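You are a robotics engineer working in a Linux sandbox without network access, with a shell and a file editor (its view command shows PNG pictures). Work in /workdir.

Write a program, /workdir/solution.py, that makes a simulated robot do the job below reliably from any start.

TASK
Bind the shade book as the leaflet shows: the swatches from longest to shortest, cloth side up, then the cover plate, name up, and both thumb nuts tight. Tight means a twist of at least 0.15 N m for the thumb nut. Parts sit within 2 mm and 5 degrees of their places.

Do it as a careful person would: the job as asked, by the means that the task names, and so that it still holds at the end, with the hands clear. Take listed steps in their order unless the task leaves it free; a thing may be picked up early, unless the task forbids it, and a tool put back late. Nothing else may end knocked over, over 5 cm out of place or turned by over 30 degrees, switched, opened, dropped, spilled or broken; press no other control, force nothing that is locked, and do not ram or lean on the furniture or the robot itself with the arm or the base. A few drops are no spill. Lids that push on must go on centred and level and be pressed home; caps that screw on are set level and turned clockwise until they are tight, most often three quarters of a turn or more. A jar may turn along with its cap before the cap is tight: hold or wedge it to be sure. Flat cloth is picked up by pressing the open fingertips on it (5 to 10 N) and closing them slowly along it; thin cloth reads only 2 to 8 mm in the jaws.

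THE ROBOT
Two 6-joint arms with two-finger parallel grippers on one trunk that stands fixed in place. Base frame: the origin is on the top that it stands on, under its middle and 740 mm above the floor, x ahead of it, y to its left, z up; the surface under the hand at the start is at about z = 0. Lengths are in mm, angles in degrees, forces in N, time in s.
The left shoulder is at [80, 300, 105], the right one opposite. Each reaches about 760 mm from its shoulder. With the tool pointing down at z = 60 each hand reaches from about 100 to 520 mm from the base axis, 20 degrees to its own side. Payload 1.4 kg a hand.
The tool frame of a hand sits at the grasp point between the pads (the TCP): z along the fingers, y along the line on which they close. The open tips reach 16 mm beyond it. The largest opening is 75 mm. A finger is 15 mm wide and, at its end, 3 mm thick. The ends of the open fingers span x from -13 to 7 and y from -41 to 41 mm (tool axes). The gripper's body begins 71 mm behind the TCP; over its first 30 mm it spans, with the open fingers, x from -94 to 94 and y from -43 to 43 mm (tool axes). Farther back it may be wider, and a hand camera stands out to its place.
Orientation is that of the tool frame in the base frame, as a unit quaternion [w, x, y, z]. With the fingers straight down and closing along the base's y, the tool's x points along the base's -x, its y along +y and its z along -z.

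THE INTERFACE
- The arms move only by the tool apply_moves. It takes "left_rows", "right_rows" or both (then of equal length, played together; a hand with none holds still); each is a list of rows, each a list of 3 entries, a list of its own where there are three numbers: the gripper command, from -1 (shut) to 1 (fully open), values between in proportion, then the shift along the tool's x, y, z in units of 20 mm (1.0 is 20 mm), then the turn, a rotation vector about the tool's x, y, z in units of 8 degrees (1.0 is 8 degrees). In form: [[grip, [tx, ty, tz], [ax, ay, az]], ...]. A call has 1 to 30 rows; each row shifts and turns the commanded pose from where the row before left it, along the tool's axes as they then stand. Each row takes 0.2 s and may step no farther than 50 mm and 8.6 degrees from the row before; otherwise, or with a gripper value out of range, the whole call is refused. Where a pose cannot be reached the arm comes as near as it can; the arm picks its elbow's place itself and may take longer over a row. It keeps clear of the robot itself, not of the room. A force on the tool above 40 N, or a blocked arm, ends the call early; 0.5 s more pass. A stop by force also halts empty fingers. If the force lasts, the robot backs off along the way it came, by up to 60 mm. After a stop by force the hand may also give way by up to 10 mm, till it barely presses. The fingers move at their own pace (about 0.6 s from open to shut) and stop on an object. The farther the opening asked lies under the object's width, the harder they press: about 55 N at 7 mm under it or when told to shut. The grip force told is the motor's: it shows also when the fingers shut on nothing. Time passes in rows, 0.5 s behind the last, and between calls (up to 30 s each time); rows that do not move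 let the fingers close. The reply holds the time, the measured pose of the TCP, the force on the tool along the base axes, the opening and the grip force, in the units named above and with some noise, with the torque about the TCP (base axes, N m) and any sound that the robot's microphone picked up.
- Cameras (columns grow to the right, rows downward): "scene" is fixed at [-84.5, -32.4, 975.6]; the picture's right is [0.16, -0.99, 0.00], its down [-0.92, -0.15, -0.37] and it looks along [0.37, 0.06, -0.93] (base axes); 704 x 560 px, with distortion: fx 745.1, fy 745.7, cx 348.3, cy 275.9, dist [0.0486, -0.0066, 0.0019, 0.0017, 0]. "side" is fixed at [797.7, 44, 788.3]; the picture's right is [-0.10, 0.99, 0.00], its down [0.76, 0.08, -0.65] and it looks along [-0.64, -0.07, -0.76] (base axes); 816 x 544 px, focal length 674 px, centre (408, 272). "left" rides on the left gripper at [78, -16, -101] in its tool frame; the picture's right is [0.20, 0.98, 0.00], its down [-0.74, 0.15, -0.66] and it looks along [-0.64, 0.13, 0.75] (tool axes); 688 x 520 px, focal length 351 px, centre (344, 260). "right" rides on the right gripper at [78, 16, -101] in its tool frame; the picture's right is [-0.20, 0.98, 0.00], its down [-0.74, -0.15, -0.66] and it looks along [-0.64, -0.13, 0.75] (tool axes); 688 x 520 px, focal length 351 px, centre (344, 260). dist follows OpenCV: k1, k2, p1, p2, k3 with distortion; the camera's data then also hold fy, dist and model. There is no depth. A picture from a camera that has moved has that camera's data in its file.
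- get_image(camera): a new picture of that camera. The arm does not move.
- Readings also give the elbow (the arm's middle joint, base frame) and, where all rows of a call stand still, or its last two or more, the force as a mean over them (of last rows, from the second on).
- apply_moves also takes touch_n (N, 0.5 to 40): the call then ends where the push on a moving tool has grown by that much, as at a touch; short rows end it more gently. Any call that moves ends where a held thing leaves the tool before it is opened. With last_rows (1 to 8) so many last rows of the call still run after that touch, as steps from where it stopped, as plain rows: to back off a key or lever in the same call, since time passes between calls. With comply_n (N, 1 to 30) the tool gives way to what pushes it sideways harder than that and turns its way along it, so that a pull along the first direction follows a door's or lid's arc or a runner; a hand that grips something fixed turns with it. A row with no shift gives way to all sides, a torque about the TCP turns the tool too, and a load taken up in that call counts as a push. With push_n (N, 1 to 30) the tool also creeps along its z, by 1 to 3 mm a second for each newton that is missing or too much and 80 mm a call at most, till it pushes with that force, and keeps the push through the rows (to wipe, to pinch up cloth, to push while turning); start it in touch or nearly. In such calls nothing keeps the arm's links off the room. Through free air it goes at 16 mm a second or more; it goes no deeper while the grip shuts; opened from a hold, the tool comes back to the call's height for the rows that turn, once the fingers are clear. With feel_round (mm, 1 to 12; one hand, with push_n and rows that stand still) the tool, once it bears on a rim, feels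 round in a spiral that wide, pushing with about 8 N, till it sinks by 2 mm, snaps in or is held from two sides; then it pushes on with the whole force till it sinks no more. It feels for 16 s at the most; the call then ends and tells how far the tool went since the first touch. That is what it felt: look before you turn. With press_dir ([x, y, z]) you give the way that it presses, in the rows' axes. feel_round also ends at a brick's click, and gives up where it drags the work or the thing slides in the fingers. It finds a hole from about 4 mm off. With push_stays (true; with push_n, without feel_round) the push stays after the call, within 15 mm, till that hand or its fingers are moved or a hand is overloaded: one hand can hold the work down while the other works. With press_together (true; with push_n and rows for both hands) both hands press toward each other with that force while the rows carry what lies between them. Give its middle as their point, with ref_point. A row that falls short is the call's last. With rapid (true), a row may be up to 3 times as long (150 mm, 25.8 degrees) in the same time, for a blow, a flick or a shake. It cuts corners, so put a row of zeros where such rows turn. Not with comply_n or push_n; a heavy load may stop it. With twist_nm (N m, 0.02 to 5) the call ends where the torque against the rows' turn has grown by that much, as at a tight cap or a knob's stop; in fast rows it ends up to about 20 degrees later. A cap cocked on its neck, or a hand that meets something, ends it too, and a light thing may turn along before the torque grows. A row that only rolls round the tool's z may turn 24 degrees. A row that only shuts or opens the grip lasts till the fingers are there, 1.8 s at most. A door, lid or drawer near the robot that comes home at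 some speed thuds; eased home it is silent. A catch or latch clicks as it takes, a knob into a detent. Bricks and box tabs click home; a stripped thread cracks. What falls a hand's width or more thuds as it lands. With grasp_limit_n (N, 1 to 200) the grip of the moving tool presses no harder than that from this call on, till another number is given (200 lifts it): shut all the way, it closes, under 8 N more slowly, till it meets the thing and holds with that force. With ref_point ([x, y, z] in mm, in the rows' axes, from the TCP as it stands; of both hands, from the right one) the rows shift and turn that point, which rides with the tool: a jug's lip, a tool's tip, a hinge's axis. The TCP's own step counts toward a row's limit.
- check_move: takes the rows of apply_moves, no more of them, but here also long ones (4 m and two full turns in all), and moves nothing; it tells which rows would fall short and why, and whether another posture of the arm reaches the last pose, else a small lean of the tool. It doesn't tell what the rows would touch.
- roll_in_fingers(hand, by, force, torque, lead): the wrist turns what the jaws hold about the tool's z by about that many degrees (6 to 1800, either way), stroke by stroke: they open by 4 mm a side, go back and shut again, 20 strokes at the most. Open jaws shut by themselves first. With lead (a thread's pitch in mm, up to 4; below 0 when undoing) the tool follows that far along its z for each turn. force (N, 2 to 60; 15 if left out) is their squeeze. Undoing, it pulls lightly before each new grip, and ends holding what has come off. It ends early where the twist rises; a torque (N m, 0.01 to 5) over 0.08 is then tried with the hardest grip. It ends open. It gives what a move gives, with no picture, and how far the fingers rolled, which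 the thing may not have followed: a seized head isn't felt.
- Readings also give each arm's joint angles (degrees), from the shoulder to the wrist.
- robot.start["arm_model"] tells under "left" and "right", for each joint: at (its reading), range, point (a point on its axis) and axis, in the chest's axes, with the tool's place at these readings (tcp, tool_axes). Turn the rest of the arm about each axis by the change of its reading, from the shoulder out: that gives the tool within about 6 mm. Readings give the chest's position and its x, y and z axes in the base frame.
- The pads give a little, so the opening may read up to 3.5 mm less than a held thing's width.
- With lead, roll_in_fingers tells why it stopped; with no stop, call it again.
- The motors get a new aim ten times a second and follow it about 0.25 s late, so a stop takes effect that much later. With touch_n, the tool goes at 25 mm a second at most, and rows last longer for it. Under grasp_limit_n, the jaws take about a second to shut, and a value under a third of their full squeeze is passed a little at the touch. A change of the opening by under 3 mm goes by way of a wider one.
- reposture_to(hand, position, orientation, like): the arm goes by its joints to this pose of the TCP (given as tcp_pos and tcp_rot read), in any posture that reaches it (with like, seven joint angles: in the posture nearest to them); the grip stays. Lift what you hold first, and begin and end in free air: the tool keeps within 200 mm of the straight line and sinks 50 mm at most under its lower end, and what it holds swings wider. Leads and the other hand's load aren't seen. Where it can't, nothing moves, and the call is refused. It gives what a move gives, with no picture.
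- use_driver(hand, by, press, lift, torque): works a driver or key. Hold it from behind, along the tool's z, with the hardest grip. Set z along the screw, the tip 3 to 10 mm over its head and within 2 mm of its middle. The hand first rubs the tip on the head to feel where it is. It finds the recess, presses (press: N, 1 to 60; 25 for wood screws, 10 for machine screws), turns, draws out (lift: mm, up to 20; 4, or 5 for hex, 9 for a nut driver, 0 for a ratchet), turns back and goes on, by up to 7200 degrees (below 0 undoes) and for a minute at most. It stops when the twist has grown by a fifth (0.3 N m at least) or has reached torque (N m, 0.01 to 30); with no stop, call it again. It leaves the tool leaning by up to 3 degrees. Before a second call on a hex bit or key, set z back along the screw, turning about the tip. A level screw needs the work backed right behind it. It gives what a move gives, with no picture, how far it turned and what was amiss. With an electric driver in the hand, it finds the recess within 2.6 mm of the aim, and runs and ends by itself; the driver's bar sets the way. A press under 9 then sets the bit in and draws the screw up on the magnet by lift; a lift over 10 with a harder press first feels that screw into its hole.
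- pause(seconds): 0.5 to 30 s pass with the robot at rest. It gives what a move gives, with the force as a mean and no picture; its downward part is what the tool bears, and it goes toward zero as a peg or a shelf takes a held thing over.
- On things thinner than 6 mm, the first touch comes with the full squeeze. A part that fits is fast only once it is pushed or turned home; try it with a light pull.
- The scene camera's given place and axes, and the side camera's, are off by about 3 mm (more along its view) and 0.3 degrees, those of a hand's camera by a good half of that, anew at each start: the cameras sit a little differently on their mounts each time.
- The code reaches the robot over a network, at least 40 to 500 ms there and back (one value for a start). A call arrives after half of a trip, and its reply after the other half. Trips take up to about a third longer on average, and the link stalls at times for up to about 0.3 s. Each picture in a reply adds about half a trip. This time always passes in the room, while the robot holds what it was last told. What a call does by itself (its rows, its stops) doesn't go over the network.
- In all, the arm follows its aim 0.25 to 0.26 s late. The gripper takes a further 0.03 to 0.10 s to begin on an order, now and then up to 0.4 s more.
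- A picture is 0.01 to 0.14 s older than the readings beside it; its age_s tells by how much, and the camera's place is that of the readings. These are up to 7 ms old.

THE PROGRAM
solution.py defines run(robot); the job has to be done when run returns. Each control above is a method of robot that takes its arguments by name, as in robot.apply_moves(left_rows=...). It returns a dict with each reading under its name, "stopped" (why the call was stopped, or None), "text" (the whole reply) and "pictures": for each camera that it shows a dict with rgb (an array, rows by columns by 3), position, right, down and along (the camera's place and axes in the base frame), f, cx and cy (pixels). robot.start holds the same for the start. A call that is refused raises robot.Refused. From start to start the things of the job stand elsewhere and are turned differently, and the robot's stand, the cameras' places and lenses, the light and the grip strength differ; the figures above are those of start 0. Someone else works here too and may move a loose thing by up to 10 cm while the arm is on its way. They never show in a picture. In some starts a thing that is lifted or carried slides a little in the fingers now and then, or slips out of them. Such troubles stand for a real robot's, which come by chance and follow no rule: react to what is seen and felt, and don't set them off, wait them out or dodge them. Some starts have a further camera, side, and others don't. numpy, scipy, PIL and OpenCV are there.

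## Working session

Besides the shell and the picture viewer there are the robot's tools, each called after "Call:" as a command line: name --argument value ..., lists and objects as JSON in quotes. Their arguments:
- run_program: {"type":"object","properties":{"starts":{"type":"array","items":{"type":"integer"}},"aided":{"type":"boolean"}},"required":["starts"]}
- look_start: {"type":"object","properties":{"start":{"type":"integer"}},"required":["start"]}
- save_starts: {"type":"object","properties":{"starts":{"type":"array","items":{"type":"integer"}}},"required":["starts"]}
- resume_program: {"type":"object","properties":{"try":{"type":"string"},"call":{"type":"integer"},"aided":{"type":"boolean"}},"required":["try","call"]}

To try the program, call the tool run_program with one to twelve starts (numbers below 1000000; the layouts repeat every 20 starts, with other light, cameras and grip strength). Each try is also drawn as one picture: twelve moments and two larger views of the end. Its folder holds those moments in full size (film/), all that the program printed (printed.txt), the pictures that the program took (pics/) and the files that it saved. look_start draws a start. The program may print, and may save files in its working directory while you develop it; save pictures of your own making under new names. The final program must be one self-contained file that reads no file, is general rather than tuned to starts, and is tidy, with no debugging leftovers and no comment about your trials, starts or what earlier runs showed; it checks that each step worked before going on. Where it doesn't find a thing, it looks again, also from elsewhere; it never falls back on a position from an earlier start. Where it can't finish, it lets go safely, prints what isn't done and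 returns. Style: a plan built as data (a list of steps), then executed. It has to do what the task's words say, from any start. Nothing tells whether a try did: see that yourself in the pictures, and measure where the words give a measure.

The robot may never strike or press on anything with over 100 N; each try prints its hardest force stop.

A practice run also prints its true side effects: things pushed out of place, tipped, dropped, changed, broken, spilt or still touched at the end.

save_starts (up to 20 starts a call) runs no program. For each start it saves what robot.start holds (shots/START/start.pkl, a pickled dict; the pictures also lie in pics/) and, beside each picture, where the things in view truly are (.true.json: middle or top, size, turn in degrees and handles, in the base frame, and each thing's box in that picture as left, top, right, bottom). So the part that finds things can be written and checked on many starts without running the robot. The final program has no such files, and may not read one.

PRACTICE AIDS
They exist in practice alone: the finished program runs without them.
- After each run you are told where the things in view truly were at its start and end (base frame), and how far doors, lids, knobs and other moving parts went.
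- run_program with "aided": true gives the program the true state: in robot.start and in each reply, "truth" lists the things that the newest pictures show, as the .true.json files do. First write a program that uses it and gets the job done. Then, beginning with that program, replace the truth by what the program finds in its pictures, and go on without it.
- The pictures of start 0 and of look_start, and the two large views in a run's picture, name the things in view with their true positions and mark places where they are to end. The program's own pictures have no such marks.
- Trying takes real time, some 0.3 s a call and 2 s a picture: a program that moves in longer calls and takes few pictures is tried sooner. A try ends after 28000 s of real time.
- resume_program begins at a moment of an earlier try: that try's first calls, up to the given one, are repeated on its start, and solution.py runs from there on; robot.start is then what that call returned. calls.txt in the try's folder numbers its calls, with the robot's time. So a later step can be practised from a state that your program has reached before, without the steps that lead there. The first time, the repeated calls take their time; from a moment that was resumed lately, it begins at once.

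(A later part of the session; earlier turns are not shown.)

```bash
cd /workdir; sed -n 1,520p solution.py
```

```text
"""Binds the shade book: seven swatches and the cover go on the two posts, then both nuts are screwed tight.

The parts are known by their shapes and colours. The scene camera finds them; the hand cameras, fitted to the
parts' edges, tell where the hands truly are. Lengths are in mm, angles in degrees unless they are joint vectors.
"""
import collections
import contextlib
import functools
import heapq
import itertools

import cv2
import numpy as np
from scipy.linalg import block_diag
from scipy.optimize import linprog
from scipy.spatial.transform import Rotation

# The plates in binding order, with their lengths. A plate's frame lies on its top face, midway between
# the holes, with x toward the head end; the back's frame lies likewise between the posts. A nut's frame
# lies in the middle of its head, with z away from the collar. The board's frame lies in the middle of its top.
LENGTH = {'blue': 238, 'red': 216, 'green': 194, 'black': 172, 'yellow': 150, 'pink': 128, 'teal': 106, 'cover': 84}
THICKNESS = {name: 4.0 if name == 'cover' else 3.0 for name in LENGTH}
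HEAD, HALF_WIDTH, HOLE_X, HOLE_RADIUS = 42.0, 28.0, 26.0, 2.85
BOARD_TOP, RISER_HEIGHT, BACK_THICKNESS, POST_HEIGHT = 11.0, 9.0, 12.0, 34.0
NUT_RADIUS, NUT_TOP, NUT_BOTTOM, COLLAR_RADIUS, BORE_RADIUS = 12.35, 5.0, 9.0, 6.9, 2.75
# The board's fittings: a cradle for the back, and a pair of risers for each plate.
CRADLE = 74.0
RISERS = {'blue': (-3, -190), 'red': (8, 280), 'green': (19, 100), 'black': (65, 190), 'yellow': (76, -100),
          'pink': (-84, -100), 'teal': (-93, 190), 'cover': (84, -280)}
WALL = 640.0  # the table ends at a wall, this far to the right of the board's middle
FINGER_END = 14.7
UP = np.array([0.0, 0.0, 1.0])


class Trouble(Exception):
    """A step did not work out; it may be tried again."""


class Stopped(Trouble):
    """The robot ended a move early."""


def rot(v):
    return cv2.Rodrigues(np.asarray(v, float))[0]


def rotvec(R):
    return Rotation.from_matrix(R).as_rotvec()


def unit(v):
    return np.asarray(v, float) / (np.linalg.norm(v) + 1e-12)


def angle(a, b):
    return float(np.degrees(np.arccos(np.clip(unit(a) @ unit(b), -1, 1))))


def pose(R=np.eye(3), t=(0, 0, 0)):
    T = np.eye(4)
    T[:3, :3], T[:3, 3] = R, t
    return T


def inv(T):
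    return pose(T[:3, :3].T, -T[:3, :3].T @ T[:3, 3])


def carry(T, X):
    return np.asarray(X, float) @ T[:3, :3].T + T[:3, 3]


def level(x, y, z, yaw=0.0):
    return pose(rot(UP * np.radians(yaw)), (x, y, z))


def raised(T, dz):
    return pose(t=UP * dz) @ T


def moved(T, step, pivot):
    """T shifted by step[:3] and turned by the rotation vector step[3:] about the pivot."""
    R = rot(step[3:])
    return pose(R, pivot + step[:3] - R @ pivot) @ T


def motion(A, B, pivot):
    """The step that moves A to B."""
    M = B @ inv(A)
    return np.r_[carry(M, pivot) - pivot, rotvec(M[:3, :3])]


def spread(sigmas, axes=np.eye(3), lever=(0, 0, 0)):
    """The covariance of a small motion, from how far it may go along the axes and turn about them, at a lever's end."""
    both = np.kron(np.eye(2), axes)
    both[:3, 3:] = np.cross(axes.T, lever).T
    return both @ np.diag(np.r_[sigmas[:3], np.radians(sigmas[3:])] ** 2) @ both.T


def backed(T, distance):
    return T @ pose(t=-UP * distance)


def outside(over):
    """The distance from a box, given how far the points lie beyond its faces; below zero inside."""
    return np.linalg.norm(np.maximum(over, 0), axis=-1) + np.minimum(over.max(-1), 0)


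def yaw_of(T):
    return float(np.degrees(np.arctan2(T[1, 0], T[0, 0])))


def tilt_of(T):
    return angle(T[:3, 2], UP)


def bearing_of(v):
    return float(np.degrees(np.arctan2(v[1], v[0])))


def heading_of(tool):
    return float(np.degrees(np.arctan2(-tool[0, 1], tool[1, 1])))


def hand_axes(heading, lean):
    """Fingers down with the camera behind them; lean swings the fingertips forward about the closing line."""
    return rot(UP * np.radians(heading)) @ rot([0, -np.radians(lean), 0]) @ np.diag([-1.0, 1.0, -1.0])


class Chain:
    """An arm's kinematics, from the model that the robot gives."""
    JOINTS = [0, 1, 3, 4, 5, 6]

    def __init__(self, model, chest):
        self.at = np.radians(model['at'])[self.JOINTS]
        self.limits = np.radians(model['range'])[self.JOINTS] + np.radians([3, -3])
        self.limits[2, 0] = np.radians(30)
        self.points = np.array(model['point'])[self.JOINTS] + chest
        self.axes = np.array([unit(a) for a in np.array(model['axis'])[self.JOINTS]])
        self.tool = pose(Rotation.from_matrix(np.array(model['tool_axes']).T).as_matrix(), np.add(model['tcp'], chest))
        self.foot = self.points[0, :2]

    def forward(self, q):
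        """The tool's pose, its Jacobian and the joints' places."""
        R, t, axes, points = np.eye(3), np.zeros(3), np.empty((6, 3)), np.empty((6, 3))
        for i in range(6):
            axes[i], points[i] = R @ self.axes[i], R @ self.points[i] + t
            R = R @ rot(self.axes[i] * (q[i] - self.at[i]))
            t = points[i] - R @ self.points[i]
        T = pose(R, t) @ self.tool
        return T, np.vstack([np.cross(axes, T[:3, 3] - points).T, axes.T]), points

    def solve(self, T, near=None, leaning=False):
        """The joint angles for a tool pose, or None where it is out of reach; if need be and allowed, the tool leans."""
        if near is None:
            wrist = carry(T, [-45, 0, -165])[:2] - self.foot
            bearing = np.arctan2(wrist[1], wrist[0])
            roll = (np.radians(heading_of(T)) - bearing + np.pi) % (2 * np.pi) - np.pi
            near = np.array([bearing * self.axes[0, 2], 0.2, 1.7, 1.0, np.pi / 2, roll * np.sign(self.axes[5, 2])])
        q, weight = np.clip(near, *self.limits.T), np.array([1, 1, 1, 200, 200, 200.0])
        for _ in range(25):
            now, J, _ = self.forward(q)
            error = np.r_[T[:3, 3] - now[:3, 3], rotvec(T[:3, :3] @ now[:3, :3].T)] * weight
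            if np.linalg.norm(error) < 0.03:
                return q
            J = J * weight[:, None]
            step = np.linalg.solve(J.T @ J + 16 * np.eye(6), J.T @ error)
            q = np.clip(q + step * min(1, 0.5 / np.abs(step).max()), *self.limits.T)
        if leaning:
            about = unit(np.cross([*(T[:2, 3] - self.foot), 0], UP))
            for lean in np.radians(np.arange(1.5, 16, 1.5)):
                q = self.solve(pose(rot(about * lean) @ T[:3, :3], T[:3, 3]), near)
                if q is not None:
                    return q
        return None

    def solve_place(self, point, q):
        """The joint angles that bring the tool to a point with the wrist left as it is, or None."""
        for _ in range(25):
            now, J, _ = self.forward(q)
            error, J = point - now[:3, 3], J[:3] * [1, 1, 1, 0, 0, 0]
            if np.linalg.norm(error) < 0.1:
                return q
            q = np.clip(q + np.linalg.solve(J.T @ J + 16 * np.eye(6), J.T @ error), *self.limits.T)
        return None


# ---------------------------------------------------------------- seeing

# Each surface's log(R/G), log(B/G) and log brightness, and how far these spread.
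COLOURS = {
    'blue': ((-0.10, 0.31, 4.28), (0.10, 0.11, 0.35)), 'red': ((0.66, 0.10, 4.45), (0.14, 0.10, 0.35)),
    'green': ((-0.19, -0.31, 5.05), (0.09, 0.11, 0.35)), 'black': ((0.01, 0.0, 4.25), (0.07, 0.07, 0.35)),
    'yellow': ((0.24, -0.78, 4.85), (0.09, 0.17, 0.35)), 'pink': ((0.39, 0.11, 5.05), (0.11, 0.08, 0.35)),
    'teal': ((-0.63, 0.02, 4.60), (0.16, 0.09, 0.35)), 'white': ((0.04, -0.05, 5.42), (0.06, 0.07, 0.22)),
    'back': ((0.44, -0.27, 4.50), (0.13, 0.12, 0.40)), 'wood': ((0.16, -0.34, 5.00), (0.07, 0.12, 0.45)),
    'table': ((0.10, -0.11, 4.80), (0.06, 0.07, 0.40)), 'brass': ((0.30, -1.00, 4.55), (0.16, 0.22, 0.70)),
    'riser': ((0.31, -0.45, 4.90), (0.09, 0.13, 0.35)), 'bore': ((0.50, -0.80, 3.50), (0.25, 0.45, 0.45)),
    'finger': ((0.04, -0.02, 4.10), (0.09, 0.08, 0.40)), 'gleam': ((0.02, -0.45, 5.45), (0.05, 0.30, 0.15))}
CLASS = {None: -1, **{name: i for i, name in enumerate(COLOURS)}}
MEAN, SPREAD = (np.array([c[i] for c in COLOURS.values()], np.float32) for i in (0, 1))
GLARE = 5.45  # the log brightness from which colours fade to white


def feature(rgb):
    f = np.log(rgb.astype(np.float32) + 12)
    return np.stack([f[..., 0] - f[..., 1], f[..., 2] - f[..., 1], f.mean(-1)], -1)


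def likeness(features, k):
    """How well colours fit a surface's; what may gleam may as well show as plain brass, and glare may burn out wood."""
    like = 1 / (1 + ((((features - MEAN[k]) / SPREAD[k]) ** 2).sum(-1) / 6) ** 2)
    if np.any(k == CLASS['gleam']):
        return np.maximum(like, likeness(features, CLASS['brass']) * (k == CLASS['gleam']))
    return np.maximum(like, 0.5 * ((features[..., 2] > GLARE) & np.isin(k, (CLASS['wood'], CLASS['riser']))))


class View:
    """A picture with its camera; `free` marks the pixels that the robot does not cover, `legible` those not lost in glare."""

    def __init__(self, picture):
        self.rgb = np.asarray(picture['rgb']).astype(np.float32)
        axes = np.array([picture['right'], picture['down'], picture['along']], float).T
        self.T = pose(Rotation.from_matrix(axes).as_matrix(), picture['position'])
        self.f = np.array([picture['f'], picture.get('fy', picture['f'])], float)
        self.c = np.array([picture['cx'], picture['cy']], float) - 0.5
        self.dist = np.array(picture.get('dist', np.zeros(5)), float)
        self.free = np.ones(self.rgb.shape[:2], np.uint8)
        self.legible = cv2.dilate((feature(self.rgb)[..., 2] < GLARE).astype(np.uint8), np.ones((9, 9), np.uint8))
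        self.pivot, self.sure = self.eye, False

    @property
    def eye(self):
        return self.T[:3, 3].copy()

    def pixels(self, Y):
        z = np.maximum(Y[..., 2], 1.0)
        x, y = Y[..., 0] / z, Y[..., 1] / z
        if self.dist.any():
            k1, k2, p1, p2, k3 = self.dist
            r = np.minimum(x * x + y * y, 2)
            g = 1 + r * (k1 + r * (k2 + r * k3))
            x, y = x * g + 2 * p1 * x * y + p2 * (r + 2 * x * x), y * g + p1 * (r + 2 * y * y) + 2 * p2 * x * y
        return np.clip(np.stack([x, y], -1) * self.f + self.c, -2e4, 2e4)

    def project(self, X):
        return self.pixels(carry(inv(self.T), X))

    def ray(self, u):
        K = np.array([[self.f[0], 0, self.c[0]], [0, self.f[1], self.c[1]], [0, 0, 1]])
        return self.T[:3, :3] @ unit([*cv2.undistortPoints(np.array([[u]], float), K, self.dist)[0, 0], 1])

    def shows(self, X, where=1):
        Y = carry(inv(self.T), X)
        u, (h, w) = self.pixels(Y), self.free.shape
        within = (Y[..., 2] > 25) & (u > 3).all(-1) & (u < [w - 4, h - 4]).all(-1)
        rows, columns = np.clip(u[..., 1], 0, h - 1).astype(int), np.clip(u[..., 0], 0, w - 1).astype(int)
        return within & ((self.free & where)[rows, columns] > 0)

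    def sample(self, u):
        u = u.astype(np.float32)
        return cv2.remap(self.rgb, u[..., 0], u[..., 1], cv2.INTER_LINEAR, borderMode=cv2.BORDER_REPLICATE)

    def cover(self, X):
        cv2.fillConvexPoly(self.free, cv2.convexHull(np.round(self.project(X)).astype(np.int32)), 0)

    def cover_gripper(self, tool, gap):
        finger = np.array([(8, -1.2, 16.5), (8, 4.2, 16.5), (-7, -1.2, 17), (-7, 4.2, 17), (-62, -1.2, -52),
                           (8, 8, -8), (8, 36, -52), (8, -1.2, -62), (8, 36, -62), (-62, 30, -62)])
        for side in (-1, 1):
            self.cover(carry(tool, (finger + [0, gap / 2, 0]) * [1, side, 1]))
        self.free[int(self.project(carry(tool, [6, 0, -56]))[1]):] = 0


# An edge point is a row: place, direction, way to the inside, inside colour, outside colour, and whether
# it counts only as an outline (where the face below it is turned away from the camera).
def line(a, b, inward, inside, around=None, step=4.0, outline=False):
    a, b = np.array(a, float), np.array(b, float)
    length = np.linalg.norm(b - a)
    n = max(2, int((length - 2) / step))
    return [[*(a + unit(b - a) * (1 + (i + 0.5) * (length - 2) / n)), *unit(b - a), *inward,
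             CLASS[inside], CLASS[around], outline] for i in range(n)]


def hole(x, z, radius, around, within=None):
    return [[x + radius * c, radius * s, z, -s, c, 0, c, s, 0, CLASS[around], CLASS[within], 0]
            for c, s in ((np.cos(a), np.sin(a)) for a in np.arange(12) * np.pi / 6)]


def rectangle(x0, x1, y0, y1, z, colour, step, outline=False):
    corners = [(x0, y0, z), (x1, y0, z), (x1, y1, z), (x0, y1, z)]
    return [row for a, b in zip(corners, corners[1:] + corners[:1])
            for row in line(a, b, np.cross(UP, unit(np.subtract(b, a))), colour, None, step, outline)]


def patch(x0, x1, y0, y1, z, colour, step=8.0):
    xs, ys = (np.linspace(a, b, 2 * max(1, round((b - a) / step)) + 1)[1::2] for a, b in ((x0, x1), (y0, y1)))
    return [[x, y, z, CLASS[colour]] for x in xs for y in ys]


class Body:
    """A rigid thing: its edge points, coloured surface points, enclosing boxes and pose."""

    def __init__(self, name, edges, patches=(), boxes=()):
        self.name, self.T, self.landmark = name, np.eye(4), True
        self.edges = np.array(edges, float).reshape(-1, 12)
        self.patches = np.array(patches, float).reshape(-1, 4)
        self.boxes = np.array(boxes, float).reshape(-1, 6)

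    @property
    def pivot(self):
        return self.T[:3, 3].copy()

    def edges_from(self, eye):
        E = self.edges
        return E[(E[:, 11] == 0) | (((eye - E[:, :3]) * E[:, 6:9]).sum(1) > 0)]


class Plate(Body):
    width = 2 * HALF_WIDTH

    def __init__(self, name):
        self.thickness, self.tail, self.middle = THICKNESS[name], HEAD - LENGTH[name], HEAD - LENGTH[name] / 2
        w = HALF_WIDTH
        bands = [(self.tail, HEAD, 'white')] if name == 'cover' else [
            (self.tail, -34, name), (-34, -20, 'white'), (-20, 20, name), (20, HEAD, 'white')]
        edges, patches = [], []
        for i, (a, b, colour) in enumerate(bands):
            patches += patch(a, b, -w, w, 0, colour)
            for side in (-1, 1):
                edges += line((a, side * w, 0), (b, side * w, 0), (0, -side, 0), colour, outline=colour == 'white')
            edges += line((a, -w, 0), (a, w, 0), (1, 0, 0), colour, bands[i - 1][2] if i else None, outline=name == 'cover')
        edges += line((HEAD, -w, 0), (HEAD, w, 0), (-1, 0, 0), 'white', outline=True)
        for x in (-HOLE_X, HOLE_X):
            edges += hole(x, 0, HOLE_RADIUS, 'white')
        super().__init__(name, edges, patches, [[self.tail, -w, -self.thickness, HEAD, w, 0]])

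    def underside(self):
        grid = itertools.product(np.linspace(self.tail, HEAD, 29), np.linspace(-27, 27, 13), [-self.thickness])
        return carry(self.T, list(grid))

    def shows_its_colour(self, view):
        """Whether the picture shows, where the plate lies, its own colour rather than another plate's."""
        colours = [CLASS.get(name, CLASS['white']) for name in LENGTH]
        own = CLASS.get(self.name, CLASS['white'])
        X = carry(self.T, self.patches[self.patches[:, 3] == own, :3])
        features = feature(view.sample(view.project(X)[None]))[0, view.shows(X)]
        return max(colours, key=lambda k: likeness(features, k).sum()) == own

    def tipped(self, T, roll, pitch):
        """The pose T turned about the plate's middle."""
        return T @ moved(np.eye(4), np.radians([0, 0, 0, roll, pitch, 0]), np.array([self.middle, 0, 0]))


class Back(Body):
    def __init__(self):
        super().__init__('back', [], patch(-209, 51, -35, 35, 0, 'back'), [[-209, -35, -BACK_THICKNESS, 51, 35, 0]])


class Posts(Body):
    """The bright threaded ends of both posts, in the back's frame."""

    def __init__(self):
        super().__init__('posts', [], [], [[x - 2.5, -2.5, 0, x + 2.5, 2.5, POST_HEIGHT] for x in (-HOLE_X, HOLE_X)])

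    def edges_from(self, eye):
        rows = []
        for x in (-HOLE_X, HOLE_X):
            centre = np.array([x, 0, POST_HEIGHT - 2.5])
            sight = unit(centre - eye)
            across = unit(np.cross(sight, UP))
            for side in (-1, 1):
                for dz in np.arange(-7.5, -2, 0.75):
                    rows.append([*(centre + dz * UP + side * 2.43 * across), *UP, *(-side * across), CLASS['brass'], -1, 0])
            for a in np.linspace(-0.7, 0.7, 9):
                out = np.cross(across, sight) * np.cos(a) + across * np.sin(a)
                rows.append([*(centre + 2.9 * out), *np.cross(out, sight), *-out, CLASS['brass'], -1, 0])
        return np.array(rows)


class Board(Body):
    def __init__(self):
        edges = rectangle(-159.8, 159.8, -329.8, 329.8, 0, 'wood', 6)
        boxes = [[-160, -330, -BOARD_TOP, 160, 330, 0], [-120, -44, 0, 110, 44, 7], [-144, -20, 0, 134, 20, 7]]
        for name, (x, y) in RISERS.items():
            for middle in (x - LENGTH[name] / 2 + 18.6, x + LENGTH[name] / 2 - 13.3):
                edges += rectangle(middle - 5, middle + 5, y - 16, y + 16, RISER_HEIGHT, 'riser', 2.6)
                boxes.append([middle - 5, y - 16, 0, middle + 5, y + 16, RISER_HEIGHT])
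        around = [(-200, -165, -330, 330), (-160, 160, -380, -335), (-160, 160, 335, 380)]
        super().__init__('board', edges, patch(-160, 160, -330, 330, 0, 'wood', 12)
                         + [p for area in around for p in patch(*area, -BOARD_TOP, 'table', 12)], boxes)

    def cradle(self):
        return self.T @ pose(t=(CRADLE, 0, BACK_THICKNESS))

    def risers(self, plate):
        x, y = RISERS[plate.name]
        return self.T @ pose(t=(x + LENGTH[plate.name] / 2 - HEAD, y, RISER_HEIGHT + plate.thickness))


class Nut(Body):
    PARTS = ((NUT_RADIUS, -NUT_TOP, NUT_TOP), (COLLAR_RADIUS, -NUT_BOTTOM, -NUT_TOP))
    width = 2 * NUT_RADIUS

    def __init__(self):
        super().__init__('nut', [], [], [[-11.5, -11.5, -NUT_TOP, 11.5, 11.5, NUT_TOP]])
        self.landmark, self.askew, self.misses = False, False, []
        self.turned, self.twist, self.torques = 0.0, 0.0, [0.08]

    @staticmethod
    def rest(tilt):
        """How high the middle of the head lies over the floor at this tilt."""
        c, s = np.cos(np.radians(tilt)), abs(np.sin(np.radians(tilt)))
        return max(r * s - z * c for r, *ends in Nut.PARTS for z in ends)

    def edges_from(self, eye):
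        """The outline as seen from the eye, and the bore."""
        rows = []
        for (r, z0, z1), (other, low, high) in zip(self.PARTS, self.PARTS[::-1]):
            a = np.linspace(0, 2 * np.pi, int(3 * r), endpoint=False)
            out = np.stack([np.cos(a), np.sin(a), 0 * a], 1)
            points = [np.c_[r * out + z * UP, np.cross(UP, out)][(out @ eye > r) != (sign * (eye[2] - z) > 0)]
                      for z, sign in ((z0, -1), (z1, 1))]
            if np.hypot(*eye[:2]) > 3 * r:
                for a in np.arctan2(eye[1], eye[0]) + np.array([-1, 1]) * np.arccos(r / np.hypot(*eye[:2])):
                    points.append([[r * np.cos(a), r * np.sin(a), z, 0, 0, 1] for z in np.arange(z0 + 1, z1, 2)])
            E = np.vstack(points)
            sight = E[:, None, :3] + np.linspace(-25, 25, 41)[:, None] * unit(eye)
            E = E[~((np.hypot(sight[..., 0], sight[..., 1]) < other + 0.5)
                    & (np.abs(sight[..., 2] - (low + high) / 2) < (high - low) / 2 + 0.3)).any(1)]
            rows.append(np.c_[E, (UP * (z0 + z1) / 2 - E[:, :3]) / r, np.tile([CLASS['gleam'], -1, 0], (len(E), 1))])
        if abs(unit(eye)[2]) > 0.4:
            rows.append(hole(0, NUT_TOP if eye[2] > 0 else -NUT_BOTTOM, BORE_RADIUS, 'gleam', 'bore'))
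        return np.vstack(rows)


class Fingertips(Body):
    """The outlines of both fingertips, in the tool's frame."""

    def __init__(self, gap):
        edges = []
        for s in (-1, 1):
            y = s * gap / 2
            for a, b, inward in (((5.5, y + s * 2.7, 14.7), (5.9, y + s * 6.4, -7.3), (0, -s, 0)),
                                 ((5.5, y, 14.7), (-6.3, y, 14.8), (0, s, 0)),
                                 ((-6.3, y, 14.8), (-26.3, y, -10.2), (0, s, 0)),
                                 ((5.5, y, 14.7), (5.5, y + s * 2.7, 14.7), (-0.7, 0, -0.7))):
                edges += line(a, b, inward, 'finger', step=2)
        super().__init__('fingertips', edges)


def hidden(X, eye, bodies, own=None, margin=0.0):
    """Which of the points lie behind another body."""
    out, grow = np.zeros(len(X), bool), np.array([margin, margin, 0])
    for body in bodies:
        if body is not own and len(body.boxes):
            start = carry(inv(body.T), X)[:, None]
            ray = carry(inv(body.T), eye) - start
            ray[np.abs(ray) < 1e-6] = 1e-6
            a, b = (body.boxes[:, :3] - grow - start) / ray, (body.boxes[:, 3:] + grow - start) / ray
            out |= (np.maximum(np.minimum(a, b).max(2), 4e-3) < np.minimum(np.maximum(a, b).min(2), 1)).any(1)
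    return out


def room(X, bodies):
    """Each point's distance from the nearest of the bodies; below zero inside one."""
    out = np.full(len(X), np.inf)
    for body in bodies:
        if len(body.boxes):
            Y, boxes = carry(inv(body.T), X).T.copy()[:, None], body.boxes.T[..., None].copy()
            out = np.minimum(out, outside(np.maximum(boxes[:3] - Y, Y - boxes[3:]).T).min(1))
    return out


def floor_under(point, bodies):
    """The height of the highest surface at a point of the table."""
    z = np.arange(60.0, 0, -0.5)
    inside = room(np.c_[np.tile(point[:2], (len(z), 1)), z], bodies) < 0.01
    return z[inside.argmax()] if inside.any() else 0.0


def visible_edges(view, body, bodies):
    E = body.edges_from(carry(inv(body.T), view.eye))
    E = E[view.shows(carry(body.T, E[:, :3]), view.legible)]
    return E[~hidden(carry(body.T, E[:, :3]), view.eye, bodies, body, 1.5)]


def find_edges(view, body, E, reach):
    """Searches across each edge point for the edge in the picture; gives its place, its normal and a weight."""
    u, ahead, inner = (view.project(carry(body.T, E[:, :3] + d)) for d in (0, E[:, 3:6], E[:, 6:9]))
    along = (ahead - u) / (np.linalg.norm(ahead - u, axis=1)[:, None] + 1e-9)
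    normal = along[:, ::-1] * [-1, 1]
    normal *= -np.sign(((inner - u) * normal).sum(1))[:, None]
    s = np.arange(-reach - 3, reach + 3.01, 0.5)
    probe = u[:, None] + s[None, :, None] * normal[:, None]
    profile = sum(view.sample(probe + k * along[:, None]) for k in (-1, 0, 1)) / 3
    features, inside, around = feature(profile), E[:, 9:10].astype(int), E[:, 10:11].astype(int)
    slope, s = np.linalg.norm(profile[:, 7:-5] - profile[:, 5:-7], axis=2), s[6:-6]
    beyond = features[:, 11:-1]
    match = likeness(features[:, 1:-11], inside) * np.where(
        around < 0, 1 - 0.7 * likeness(beyond, inside), likeness(beyond, around))
    match[:, 1:-1] *= (slope[:, 1:-1] >= slope[:, :-2]) & (slope[:, 1:-1] > slope[:, 2:])
    match[:, [0, -1]] = 0
    k = np.clip((np.sqrt(slope) * match * (1 - 0.4 * (s / reach) ** 2)).argmax(1), 1, len(s) - 2)
    i = np.arange(len(E))
    a, b, c = slope[i, k - 1], slope[i, k], slope[i, k + 1]
    offset = s[k] + 0.25 * np.clip((a - c) / np.minimum(a - 2 * b + c, -1e-3), -1, 1)
    return u + offset[:, None] * normal, normal, np.clip((b - 5) / 20, 0, 1) * np.clip(match[i, k] * 2.5 - 0.25, 0, 1)


class Fit:
    """Moves what is loose until the edges of the used bodies lie on the picture's.

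    `loose` maps the view, a body or a tuple of bodies that move as one to the covariance of its motion;
    `bodies` are those that may be in the way; each round searches as many pixels as `reaches` says.
    `step` is a motion to begin with, and afterwards the one found.
    """

    def __init__(self, view, bodies, used, loose, reaches, step=0.0):
        groups = [key if isinstance(key, tuple) else (key,) for key in loose]
```

```bash
cd /workdir; sed -n 520,1000p solution.py
```

```text
        groups = [key if isinstance(key, tuple) else (key,) for key in loose]
        starts, pivots = [[thing.T.copy() for thing in group] for group in groups], [group[0].pivot for group in groups]
        prior = block_diag(*(np.linalg.inv(covariance) for covariance in loose.values()))
        self.step, self.information, found = np.zeros(len(prior)), prior, []

        def misfit(X, U, N):
            return ((view.project(X) - U) * N).sum(1)

        def advance(step):
            self.step = self.step + step
            for i, group in enumerate(groups):
                for thing, start in zip(group, starts[i]):
                    thing.T = moved(start, self.step[6 * i:6 * i + 6], pivots[i])

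        advance(step)
        for reach in reaches:
            found = [(b, E, *find_edges(view, b, E, reach)) for b in used for E in [visible_edges(view, b, bodies)] if len(E)]
            if not found:
                break
            rows, residuals = [], []
            for body, E, U, N, W in found:
                X = carry(body.T, E[:, :3])
                r = misfit(X, U, N)
                g = np.stack([(misfit(X + 0.05 * e, U, N) - r) / 0.05 for e in np.eye(3)], 1)
                rows.append(np.hstack([np.c_[g, np.cross(X - pivot, g)] * (-1 if view in group else body in group)
                                       for group, pivot in zip(groups, pivots)]))
                residuals.append(r)
            J, r, W = np.vstack(rows), np.concatenate(residuals), np.concatenate([f[4] for f in found])
            step = np.zeros(len(prior))
            for scale in np.geomspace(reach / 2, max(0.5, reach / 8), 8):
                w = W / (1 + ((r + J @ step) / scale) ** 2) ** 2 / max(1, 1.5 * scale) ** 2
                self.information = J.T @ (J * w[:, None]) + prior
                step = -np.linalg.solve(self.information, J.T @ (w * r) + prior @ self.step)
            advance(step)
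        self.sought = {body: len(E) for body, E, *_ in found}
        self.matched = {body: float((np.exp(-(misfit(carry(body.T, E[:, :3]), U, N) / 1.1) ** 4) * np.minimum(3 * W, 1)).sum())
                        for body, E, U, N, W in found}

    def total(self):
        return sum(self.matched.values())

    def share(self, body=None):
        """The part of the edge points in sight that lie on an edge of the picture."""
        if body is None:
            return self.total() / max(sum(self.sought.values()), 12)
        return self.matched.get(body, 0) / max(self.sought.get(body, 0), 12)


def aim_by_colour(view, bodies, span=7.0):
    """Turns the camera to where the bodies' colours agree best with the picture."""
    k = 4
    features = feature(cv2.resize(view.rgb, None, fx=1 / k, fy=1 / k, interpolation=cv2.INTER_AREA))
    h, w = features.shape[:2]
    free = cv2.resize(view.free, (w, h), interpolation=cv2.INTER_NEAREST)
    maps = np.stack([np.pad((cv2.GaussianBlur(likeness(features, c), (0, 0), 0.8) - 0.35) * free, 1) for c in range(len(MEAN))])
    points = np.vstack([np.c_[X, b.patches[:, 3]][~hidden(X, view.eye, bodies, b)]
                        for b in bodies for X in [carry(b.T, b.patches[:, :3])]])
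    Y = carry(inv(view.T), points[:, :3])
    near = (Y[:, 2] > 30) & (np.abs(view.pixels(Y) - view.c) < view.c + 60).all(1)
    Y, colour = Y[near], points[near, 3].astype(int)
    weight = np.clip((200 / Y[:, 2]) ** 2, 0.1, 2) * np.where(colour == CLASS['wood'], 0.7, 1)
    grid = np.radians(np.linspace(-span, span, 19)) * view.f[0] / k
    du, dv = (a.ravel() for a in np.meshgrid(grid, grid))
    best, change = -np.inf, None
    for rise in (0, -8, 8):
        for roll in np.radians(np.linspace(-span, span, 7) * 0.8):
            shift, R = rise * view.T[2, :3], rot(UP * roll)
            u = view.pixels((Y - shift) @ R) / k + 1
            score = maps[colour, np.clip(u[:, 1] + dv[:, None], 0, h + 1).astype(int),
                         np.clip(u[:, 0] + du[:, None], 0, w + 1).astype(int)] @ weight
            i = score.argmax()
            if score[i] > best:
                best, change = score[i], pose(R @ rot(np.array([dv[i], -du[i], 0]) * k / view.f[0]), shift)
    view.T = view.T @ change


def ground_plan(view, area, z, cell, bodies=()):
    """The picture laid on the level plane z: the points, their colours, and which of them are in sight."""
    x, y = np.meshgrid(np.arange(area[0], area[1], cell), np.arange(area[2], area[3], cell), indexing='ij')
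    X = np.stack([x, y, np.full(x.shape, float(z))], -1)
    seen = view.shows(X) & ~hidden(X.reshape(-1, 3), view.eye, bodies, margin=2.0).reshape(x.shape)
    return X, feature(view.sample(view.project(X))), seen


def candidates(view, body, area, z, yaws, bodies=(), count=3, cell=3.0):
    """The level poses, best first, at which a flat body's pattern of colours shows in the picture."""
    X, features, seen = ground_plan(view, area, z, cell, bodies)
    colours = body.patches[:, 3].astype(int)
    main = np.bincount(colours).argmax()
    x0, y0, _, x1, y1, _ = body.boxes[0]
    rim = np.array(rectangle(x0 - 7, x1 + 7, y0 - 7, y1 + 7, 0, None, 8))[:, :2]
    middle = np.array([(x0 + x1) / 2, 0])
    maps = {c: cv2.GaussianBlur((likeness(features, c) - 0.4) * seen, (0, 0), 0.7) for c in set(colours)}
    half, found = int((x1 - x0) / 2 / cell) + 9, []
    for yaw in yaws:
        R = rot(UP * np.radians(yaw))[:2, :2]
        score = 0
        for c, plane in maps.items():
            kernel = np.zeros((2 * half + 1, 2 * half + 1), np.float32)
            for points, weight in ((body.patches[colours == c, :2], 1.0 if c == main else 2.0), (rim, -1.0 * (c == main))):
                cells = np.round((points - middle) @ R.T / cell).astype(int) + half
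                np.add.at(kernel, (cells[:, 0], cells[:, 1]), weight)
            score = score + cv2.filter2D(plane, -1, kernel, borderType=cv2.BORDER_CONSTANT)
        for _ in range(2):
            i, j = np.unravel_index(score.argmax(), score.shape)
            found.append((score[i, j], X[i, j, :2], yaw))
            score[max(0, i - 12):i + 13, max(0, j - 12):j + 13] = -np.inf
    kept = []
    for score, centre, yaw in sorted(found, key=lambda f: -f[0]):
        if score > 0 and all(np.linalg.norm(centre - c) > 30 or abs((yaw - y + 180) % 360 - 180) > 30 for c, y in kept):
            kept.append((centre, yaw))
    return [level(*centre, z, yaw) @ pose(t=(-middle[0], 0, 0)) for centre, yaw in kept[:count]]


def brass_blobs(view, ignored):
    """For each plump patch of brass colour outside the ignored points' hull: the ray through its middle, and its pixels."""
    f = feature(cv2.GaussianBlur(view.rgb, (0, 0), 0.7))
    mask = ((f[..., 1] < -0.72) & (f[..., 0] > 0) & (f[..., 0] < 0.65) & (view.free > 0)).astype(np.uint8)
    if (carry(inv(view.T), ignored)[:, 2] > 10).all():
        cv2.fillConvexPoly(mask, cv2.convexHull(np.round(view.project(ignored)).astype(np.int32)), 0)
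    _, _, stats, middles = cv2.connectedComponentsWithStats(cv2.morphologyEx(mask, cv2.MORPH_OPEN, np.ones((3, 3), np.uint8)))
    return [(view.ray(u), area) for u, (*_, w, h, area) in zip(middles[1:], stats[1:]) if area > max(25, 0.12 * max(w, h) ** 2)]


def on_ray(eye, ray, z):
    return eye + ray * (z - eye[2]) / min(ray[2], -0.05)


def nut_share(view, nut, bodies, sigmas, reaches):
    fit = Fit(view, bodies, [nut], {nut: spread(sigmas)}, reaches)
    return min(fit.share(), fit.total() / 40)


def fit_nut(view, nut, ray, bodies):
    """Finds how the nut on this ray lies, among all the ways that it can; gives the share of its edges that fit.

    Where its top gleams, only its near wall shows as brass: so it is also sought a little behind the ray.
    """
    floors = {floor_under(on_ray(view.eye, ray, z), bodies) for z in range(6, 66, 3)}
    postures = [(tilt, 0, behind) for tilt in (0, 180) for behind in (9, 0)] + [
        (tilt, turn, 0) for tilt in (25, 50, 72, 90, 125) for turn in range(0, 360, 30)]
    trials = []
    for tilt, turn, behind in postures:
        for floor in floors:
            middle = on_ray(view.eye, ray, floor + Nut.rest(tilt)) + behind * unit(ray * [1, 1, 0])
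            if min(abs(floor_under(middle + d, bodies) - floor) for d in ([3, 3, 0], [-3, -3, 0])) < 1:
                nut.T = pose(rot(UP * np.radians(turn)) @ rot([0, np.radians(tilt), 0]), middle)
                turning = 0.5 if tilt in (0, 180) else 12
                for reaches in ((8, 5, 3), (2, 2)):
                    nut.T[2, 3] = floor + Nut.rest(tilt_of(nut.T))
                    share = nut_share(view, nut, bodies, (4, 4, 0.7, turning, turning, 12), reaches)
                    if share < 0.4:
                        break
                trials.append((share + 0.05 * (tilt in (0, 180)), nut.T))
        if (tilt, behind) == (180, 0) and trials and max(t[0] for t in trials) > 0.95:
            break
    share, nut.T = max(trials, key=lambda t: t[0], default=(0.0, nut.T))
    return share


# ---------------------------------------------------------------- moving

FRICTION = np.radians([0.45, 1.4, 0.9, 0.95, 0.9, 0.75])  # how far each joint trails its command
OPEN = 75.0
SELF_ROOM = 18.0  # what the hand keeps from the robot itself where it can
HAND_RADIUS, WRIST_RADIUS = 125.0, 75.0  # what the hand's axis and the arm's joints keep from the wall
SHOULDER = np.eye(6)[1]


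class Drift:
    """What an arm's readings miss, learnt from pictures by a Kalman filter.

    The state: the joints' offsets, the sag of shoulder and elbow, the place of the world's frame,
    and last a rest that fades as the arm moves on.
    """
    REST = spread((0.9, 0.9, 0.9, 0.2, 0.2, 0.2))
    PRIOR = block_diag(np.diag(np.radians([0.7, 1.2, 1.2, 2, 1.5, 1.5, 0.06, 0.08]) ** 2), spread((7, 7, 2, 0.3, 0.3, 0.3)), REST)

    def __init__(self, chain):
        self.chain, self.state, self.covariance, self.seen_at = chain, np.zeros(20), self.PRIOR.copy(), np.zeros(6)
        self.state[6:8] = np.radians(0.12)

    def kept(self, q):
        return 0.9 * np.exp(-np.abs(q - self.seen_at).max() / np.radians(8))

    def design(self, q, kept=1.0):
        T, J, points = self.chain.forward(q)
        elbow, wrist = (points[2:4, :2] - points[1, :2]) @ unit(points[3, :2] - self.chain.foot) / 100
        world = np.eye(6)
        world[:3, 3:] = np.cross(np.eye(3), T[:3, 3] - [300, 0, 0]).T
        sag = J[:, 1:3] * [1.25 * elbow + 1.9 * wrist - 7, 1.9 * (wrist - elbow) - 4.5]
        return np.c_[J, sag, world, kept * np.eye(6)]

    def error(self, q):
        return self.design(q, self.kept(q)) @ self.state

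    def arrive(self, q):
        """Moves the filter to these joint angles; gives the covariance of the tool's pose there."""
        fade = np.r_[np.ones(14), np.full(6, self.kept(q))]
        self.state, self.covariance, self.seen_at = self.state * fade, self.covariance * np.outer(fade, fade), q
        self.covariance[14:, 14:] += (1 - fade[-1] ** 2) * self.REST
        return self.design(q) @ self.covariance @ self.design(q).T

    def learn(self, step, covariance):
        H = self.design(self.seen_at)
        before = H @ self.covariance @ H.T
        gain = self.covariance @ H.T @ np.linalg.inv(before)
        self.state = self.state + gain @ step
        self.covariance = self.covariance - gain @ (before - covariance) @ gain.T


class Arm:
    """One arm, commanded joint by joint. Poses are true ones: the readings with their drift put right."""

    def __init__(self, robot, side, start):
        self.robot, self.side, self.sign = robot, side, 1 if side == 'left' else -1
        self.chain = Chain(start['arm_model'][side], np.array(start['chest position']))
        self.drift = Drift(self.chain)
        self.read(start)
        self.restart()
        self.opening = self.gap
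        self.camera, self.calibrated = inv(self.reading) @ View(start['pictures'][side]).T, False
        self.kick = np.radians([0.8, 2.0, 1.3, 1.0, 1.0, 0.9])
        self.load, self.hold = None, np.eye(4)
        self.parked = self.located = False
        self.wall = -abs(self.chain.foot[1]) - 2 * HAND_RADIUS  # taken to be close until the board is found

    def read(self, reply):
        w, x, y, z = reply[self.side + '_tcp_rot']
        self.reading = pose(Rotation.from_quat([x, y, z, w]).as_matrix(), reply[self.side + '_tcp_pos'])
        self.joints = np.radians(reply[self.side + '_joint angles'])[Chain.JOINTS]
        self.gap = float(reply[self.side + '_finger_gap'])
        self.torque = np.array(reply[self.side + '_ft_torque'])
        self.place = {key: list(reply[f'{self.side}_{name}']) for key, name in
                      (('position', 'tcp_pos'), ('orientation', 'tcp_rot'), ('like', 'joint angles'))}

    def restart(self):
        """Notes that the command starts afresh from the measured pose: no bias is needed to make up for its creep."""
        self.command, self.bias = self.joints, np.zeros(3)

    def tool(self):
        return moved(self.reading, self.drift.error(self.joints), self.reading[:3, 3])

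    def held(self):
        return self.tool() @ self.hold

    def spans(self, thing):
        """Whether the fingers stand as far apart as this thing is wide."""
        return thing.width - 5 < self.gap < thing.width + 3

    def solve(self, T, near=None, leaning=False):
        q = self.chain.solve(raised(T, -3), near, True) if near is None else near
        for _ in range(2):
            if q is not None:
                q = self.chain.solve(moved(T, -self.drift.error(q), T[:3, 3]), q, leaning)
        return q

    def joints_for(self, T, near=None):
        q = self.solve(T, near, True)
        if q is None:
            raise Trouble(f'the {self.side} hand cannot reach {np.round(T[:3, 3])}')
        return q

    def suits(self, T, opening, need, bend=42.0):
        """Whether the arm reaches T with its elbow well bent, clear of the wall, and this far from the robot itself."""
        q = self.solve(T) if np.linalg.norm(T[:2, 3] - self.chain.foot) < 620 else None
        return (q is not None and q[2] > np.radians(bend) and self.self_room(q, opening) > need
                and min(backed(T, 95)[1, 3] - HAND_RADIUS, self.chain.forward(q)[2][:, 1].min() - WRIST_RADIUS) > self.wall)

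    def self_room(self, q, opening=None, shifts=np.zeros((1, 3))):
        """How far the hand, shifted by each of the shifts, is from the robot's own foot, shoulder, upper arm and trunk."""
        T, _, points = self.chain.forward(q)
        half = (opening or (self.gap if self.load else self.opening)) / 2
        one_side = ((-2, half, 0, 35), (-9, half + 6, -58, 47), (-36, half + 11, 9, 17), (-66, half + 26, -31, 18),
                    (4, 46, -94, 22), (-62, 18, -91, 59))
        balls = np.array([(74, -17 * self.sign, -116, 46)] + [(x, side * y, z, r) for side in (-1, 1) for x, y, z, r in one_side])
        X, turret, upper = carry(T, balls[:, :3]) + shifts[:, None], rot(UP * q[0]), unit(points[2] - points[1])
        boxes = ((X - points[0] * [1, 1, 0], (12, 85, 48)), ((X - points[1]) @ turret + [22, 0, 14], (33, 18, 25)),
                 ((X - points[1]) @ np.c_[np.cross(turret[:, 1], upper), turret[:, 1], upper] - UP * 130, (21, 2, 143)),
                 (X, (35, 35, 900)))
        return (outside(np.array([np.abs(Y) - size for Y, size in boxes])) - balls[:, 3]).min((0, 2)).squeeze()

    def rows(self, path, split=True):
        rows, now = [], self.chain.forward(self.command)[0]
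        grip = float(np.clip(self.opening / OPEN * 2 - 1, -1, 1))
        for q in path:
            goal = self.chain.forward(q)[0]
            shift, turn = goal[:3, 3] - now[:3, 3], rotvec(now[:3, :3].T @ goal[:3, :3])
            n = int(max(np.linalg.norm(shift) / 45, np.degrees(np.linalg.norm(turn)) / 8.3) * split) + 1
            for i in range(n):
                axes = now[:3, :3] @ rot(turn * i / n)
                rows.append([grip, (axes.T @ shift / n / 20).tolist(), (np.degrees(turn) / n / 8).tolist()])
            now = goal
        return rows

    def reaches(self, path):
        """Asks the robot whether it can follow the path."""
        picks = np.unique(np.linspace(0, len(path) - 1, 30).round().astype(int))
        return 'short' not in self.robot.check_move(**{self.side + '_rows': self.rows([path[i] for i in picks], False)})['text']

    def play(self, path, slack=2 * FRICTION + np.radians(2.5), **options):
        """Commands the joint vectors one after the other, a row each unless the step is too long.

        Where the joints end more than the slack off, the arm has fallen short: its command then starts afresh.
        """
        rows, self.parked = self.rows(path), False
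        for i in range(0, len(rows), 30):
            reply = self.robot.apply_moves(**{self.side + '_rows': rows[i:i + 30]}, **options)
            self.read(reply)
            if reply['stopped']:
                self.restart()
                raise Stopped(reply['stopped'])
        self.command = path[-1].copy()
        if (np.abs(self.joints - self.command) > slack).any():
            with contextlib.suppress(self.robot.Refused):
                self.read(self.robot.reposture_to(hand=self.side, **self.place))
            self.restart()
        if self.load and not self.spans(self.load):
            raise Trouble(f'the {self.load.name} slipped from the fingers')

    def set_opening(self, opening, **options):
        self.opening = opening
        self.play([self.command], **options)

    def straight(self, T, step):
        """The joint vectors along the straight line to T."""
        q = self.joints
        A, B = self.chain.forward(q)[0], self.chain.forward(self.joints_for(T, q))[0]
        shift, turn = B[:3, 3] - A[:3, 3], rotvec(B[:3, :3] @ A[:3, :3].T)
        n, path = int(max(np.linalg.norm(shift) / step, np.degrees(np.linalg.norm(turn)) / 6)) + 1, []
        for k in np.arange(1, n + 1) / n:
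            q = self.chain.solve(moved(A, np.r_[shift, turn] * k, A[:3, 3]), q, True)
            if q is None:
                raise Trouble(f'the {self.side} hand has no straight way to {np.round(T[:3, 3])}')
            path.append(q)
        return path

    def glide(self, T, step=8.0):
        """Moves in a straight line, each joint's command leading by its friction."""
        path = self.straight(T, step)
        lead = FRICTION * np.clip((path[-1] - self.joints) / np.radians(0.6), -1, 1)
        self.play([q + lead for q in path] + [path[-1] + lead])

    def follow(self, poses):
        """Moves through the poses, a row each, each joint's command leading by its friction."""
        path = list(itertools.accumulate(poses, lambda q, T: self.joints_for(T, q), initial=self.joints))
        lead = FRICTION * np.clip(np.diff(path, axis=0) / np.radians(0.15), -1, 1)
        self.play([*(path[1:] + lead), path[-1] + lead[-1]], np.inf)

    def settle(self, T, way=None):
        """Moves to T and shakes the joints, ever less, into the middle of their friction bands."""
        way = way or self.straight(T, 20)
        q = way[-1]
        shake = [q + FRICTION * a for a in (-2.0, 1.8, -1.6, 1.4, -1.2, 1.0, -0.8, 0.6)]
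        shake = [np.clip(s, *(self.chain.limits + np.radians([-2, 2])).T) for s in shake] + [q]
        for path in (way + shake, shake):
            self.play(path, 0.6 * FRICTION + np.radians(0.25))
            if (self.command == q).all():
                return

    def kept_clear(self, T, near, need):
        """The joint angles for the reading T, moved outward as far as the hand needs to keep clear of the robot."""
        outward, best = unit([*(T[:2, 3] - self.chain.foot), 0]), (-np.inf, None)
        for out in range(0, 130, 5):
            q = self.chain.solve(pose(t=outward * out) @ T, near, True)
            near = self.chain.solve_place(T[:3, 3] + outward * out, near) if q is None else q
            if near is not None:
                best = max(best, (self.self_room(near), near), key=lambda b: b[0])
            if near is None or best[0] > need:
                break
        if best[1] is None:
            raise Trouble(f'the {self.side} hand has no way past {np.round(T[:3, 3])}')
        return best[1]

    def column(self, q, rise):
        """The joint vectors from q upward."""
        T, way, own = self.chain.forward(q)[0], [q], self.self_room(q)
        for dz in np.linspace(0, rise, int(max(0.0, rise) / 18 + 1.9))[1:]:
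            way.append(self.kept_clear(raised(T, dz), way[-1], min(SELF_ROOM, own - 6 + 0.3 * dz)))
        return way

    def way_to(self, T, height):
        """Up to the height, across by the joints without sinking, and down to T."""
        way, down = self.column(self.joints, height - self.tool()[2, 3]), self.column(self.joints_for(T), height - T[2, 3])
        a, b = way[-1], down[-1]
        A, B = (self.chain.forward(q)[0] for q in (a, b))
        n = int(max(np.linalg.norm(B[:3, 3] - A[:3, 3]) / 35, np.degrees(np.abs(b - a).max()) / 7)) + 2
        for k in (1 - np.cos(np.arange(1, n) * np.pi / n)) / 2:
            q = a + (b - a) * k
            between = self.chain.forward(q)[0]
            between[2, 3] = A[2, 3] + (B[2, 3] - A[2, 3]) * k
            need = min(SELF_ROOM, self.self_room(a) + 100 * k, self.self_room(b) + 100 * (1 - k)) - 1
            way.append(self.kept_clear(between, q, need))
        return way[1:] + down[::-1]

    def travel(self, T, height):
        self.settle(T, self.way_to(T, height))

    def let_go(self, rise):
        self.load = None
        self.set_opening(min(OPEN, self.gap + 20))
        self.glide(raised(self.tool(), rise), 12)

    def park(self, bearing=30.0, radius=300.0):
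        spot = self.chain.foot + radius * np.array([np.cos(np.radians(bearing)), self.sign * np.sin(np.radians(bearing))])
        spot[1] = max(spot[1], self.wall + HAND_RADIUS)
        axes = hand_axes(bearing_of(spot - self.chain.foot), 10)
        self.play(self.way_to(pose(axes, (*spot, 140)), 105), FRICTION + np.radians(0.6))
        self.parked = bearing

    def nudge(self, change):
        """Steps joints by a fraction of a degree with one short pulse, whose strength adapts."""
        before, active = self.joints, np.abs(change) > np.radians(0.06)
        way = np.sign(change) * active
        self.play([before, before + way * (self.kick + 1.2 * np.abs(change)), before + change * active])
        gone = (self.joints - before) * way
        self.kick += active * np.clip(0.6 * (np.abs(change) - gone), -np.radians(0.25), np.radians(0.15))
        self.kick += active * (gone < np.radians(0.05)) * np.radians(0.1)
        self.kick = np.clip(self.kick, 0.8 * FRICTION, 3.5 * FRICTION)

    def lower(self, depth):
        """Sinks by the shoulder alone, so that the other joints stay stuck where they are."""
        q = self.joints
        change = -depth / self.chain.forward(q)[1][2, 1]
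        n = int(abs(depth) / 3) + 1
        self.play([q + SHOULDER * (np.sign(change) * FRICTION[1] + change * k / n) for k in range(1, n + 1)])

    def descend(self, T):
        """Glides down to T, puts right what it missed sideways, and presses on if it is still too high."""
        self.glide(T, 6)
        miss = (T - self.tool())[:3, 3] * [1, 1, 0]
        if np.linalg.norm(miss) > 2.5:
            self.glide(pose(t=0.3 * miss) @ T, 2)
        self.sink_to(T[2, 3])

    def sink_to(self, z):
        """Presses on with the shoulder until the tool is down at this height."""
        for attempt in range(3):
            left = self.tool()[2, 3] - z
            if left < 1:
                return
            if attempt == 0:
                self.lower(left)
            else:
                self.play([self.command - SHOULDER * min(left, 5) / self.chain.forward(self.joints)[1][2, 1]])

    def lowered(self, depth):
        """The rigid motion that `lower` makes."""
        _, J, _ = self.chain.forward(self.joints)
        return moved(np.eye(4), J[:, 1] * -depth / J[2, 1], self.tool()[:3, 3])

    def miss(self, goal, span):
        """How far the load will be from the goal once it is lowered to it: x, y, and the turn as a length."""
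        T = self.lowered(self.held()[2, 3] - goal[2, 3]) @ self.held()
        return np.r_[goal[:2, 3] - T[:2, 3], np.radians((yaw_of(goal) - yaw_of(T) + 180) % 360 - 180) * span]

    def trim(self, goal, span):
        """Brings the load over the goal by small steps of the wrist; tells whether it got there."""
        for attempt in range(7):
            error = self.miss(goal, span)
            if np.hypot(*error[:2]) + abs(error[2]) < 0.4 + 0.06 * attempt:
                return True
            T, J, _ = self.chain.forward(self.joints)
            lever = (T @ self.hold)[:3, 3] - T[:3, 3]
            J = np.vstack([(J[:3] + np.cross(J[3:].T, lever).T)[:2], J[5] * (span or 100)])[:, 3:]
            self.nudge(np.r_[0, 0, 0, np.linalg.solve(J.T @ J + 100 * np.eye(3), J.T @ error)])
        return False

    def poise(self, goal, span, rise):
        """Gets nearer to where `lower` takes the load to the goal; tells whether it is there, with next to no move."""
        error, height = self.miss(goal, span), self.held()[2, 3] - goal[2, 3]
        off = np.hypot(*error[:2]) + abs(error[2])
        if off > 5 or angle((self.lowered(height) @ self.held())[:3, 2], goal[:3, 2]) > 3 or not rise - 11 < height < rise + 20:
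            self.settle(inv(self.lowered(rise)) @ goal @ inv(self.hold))
            return False
        return self.trim(goal, span) and off < 1.2

    def scrub(self, width):
        """Circles the wrist while the shoulder keeps pressing, so that a hole slips over the post that it rests on."""
        middle = self.command
        turns = np.arange(16) * np.pi / 4
```

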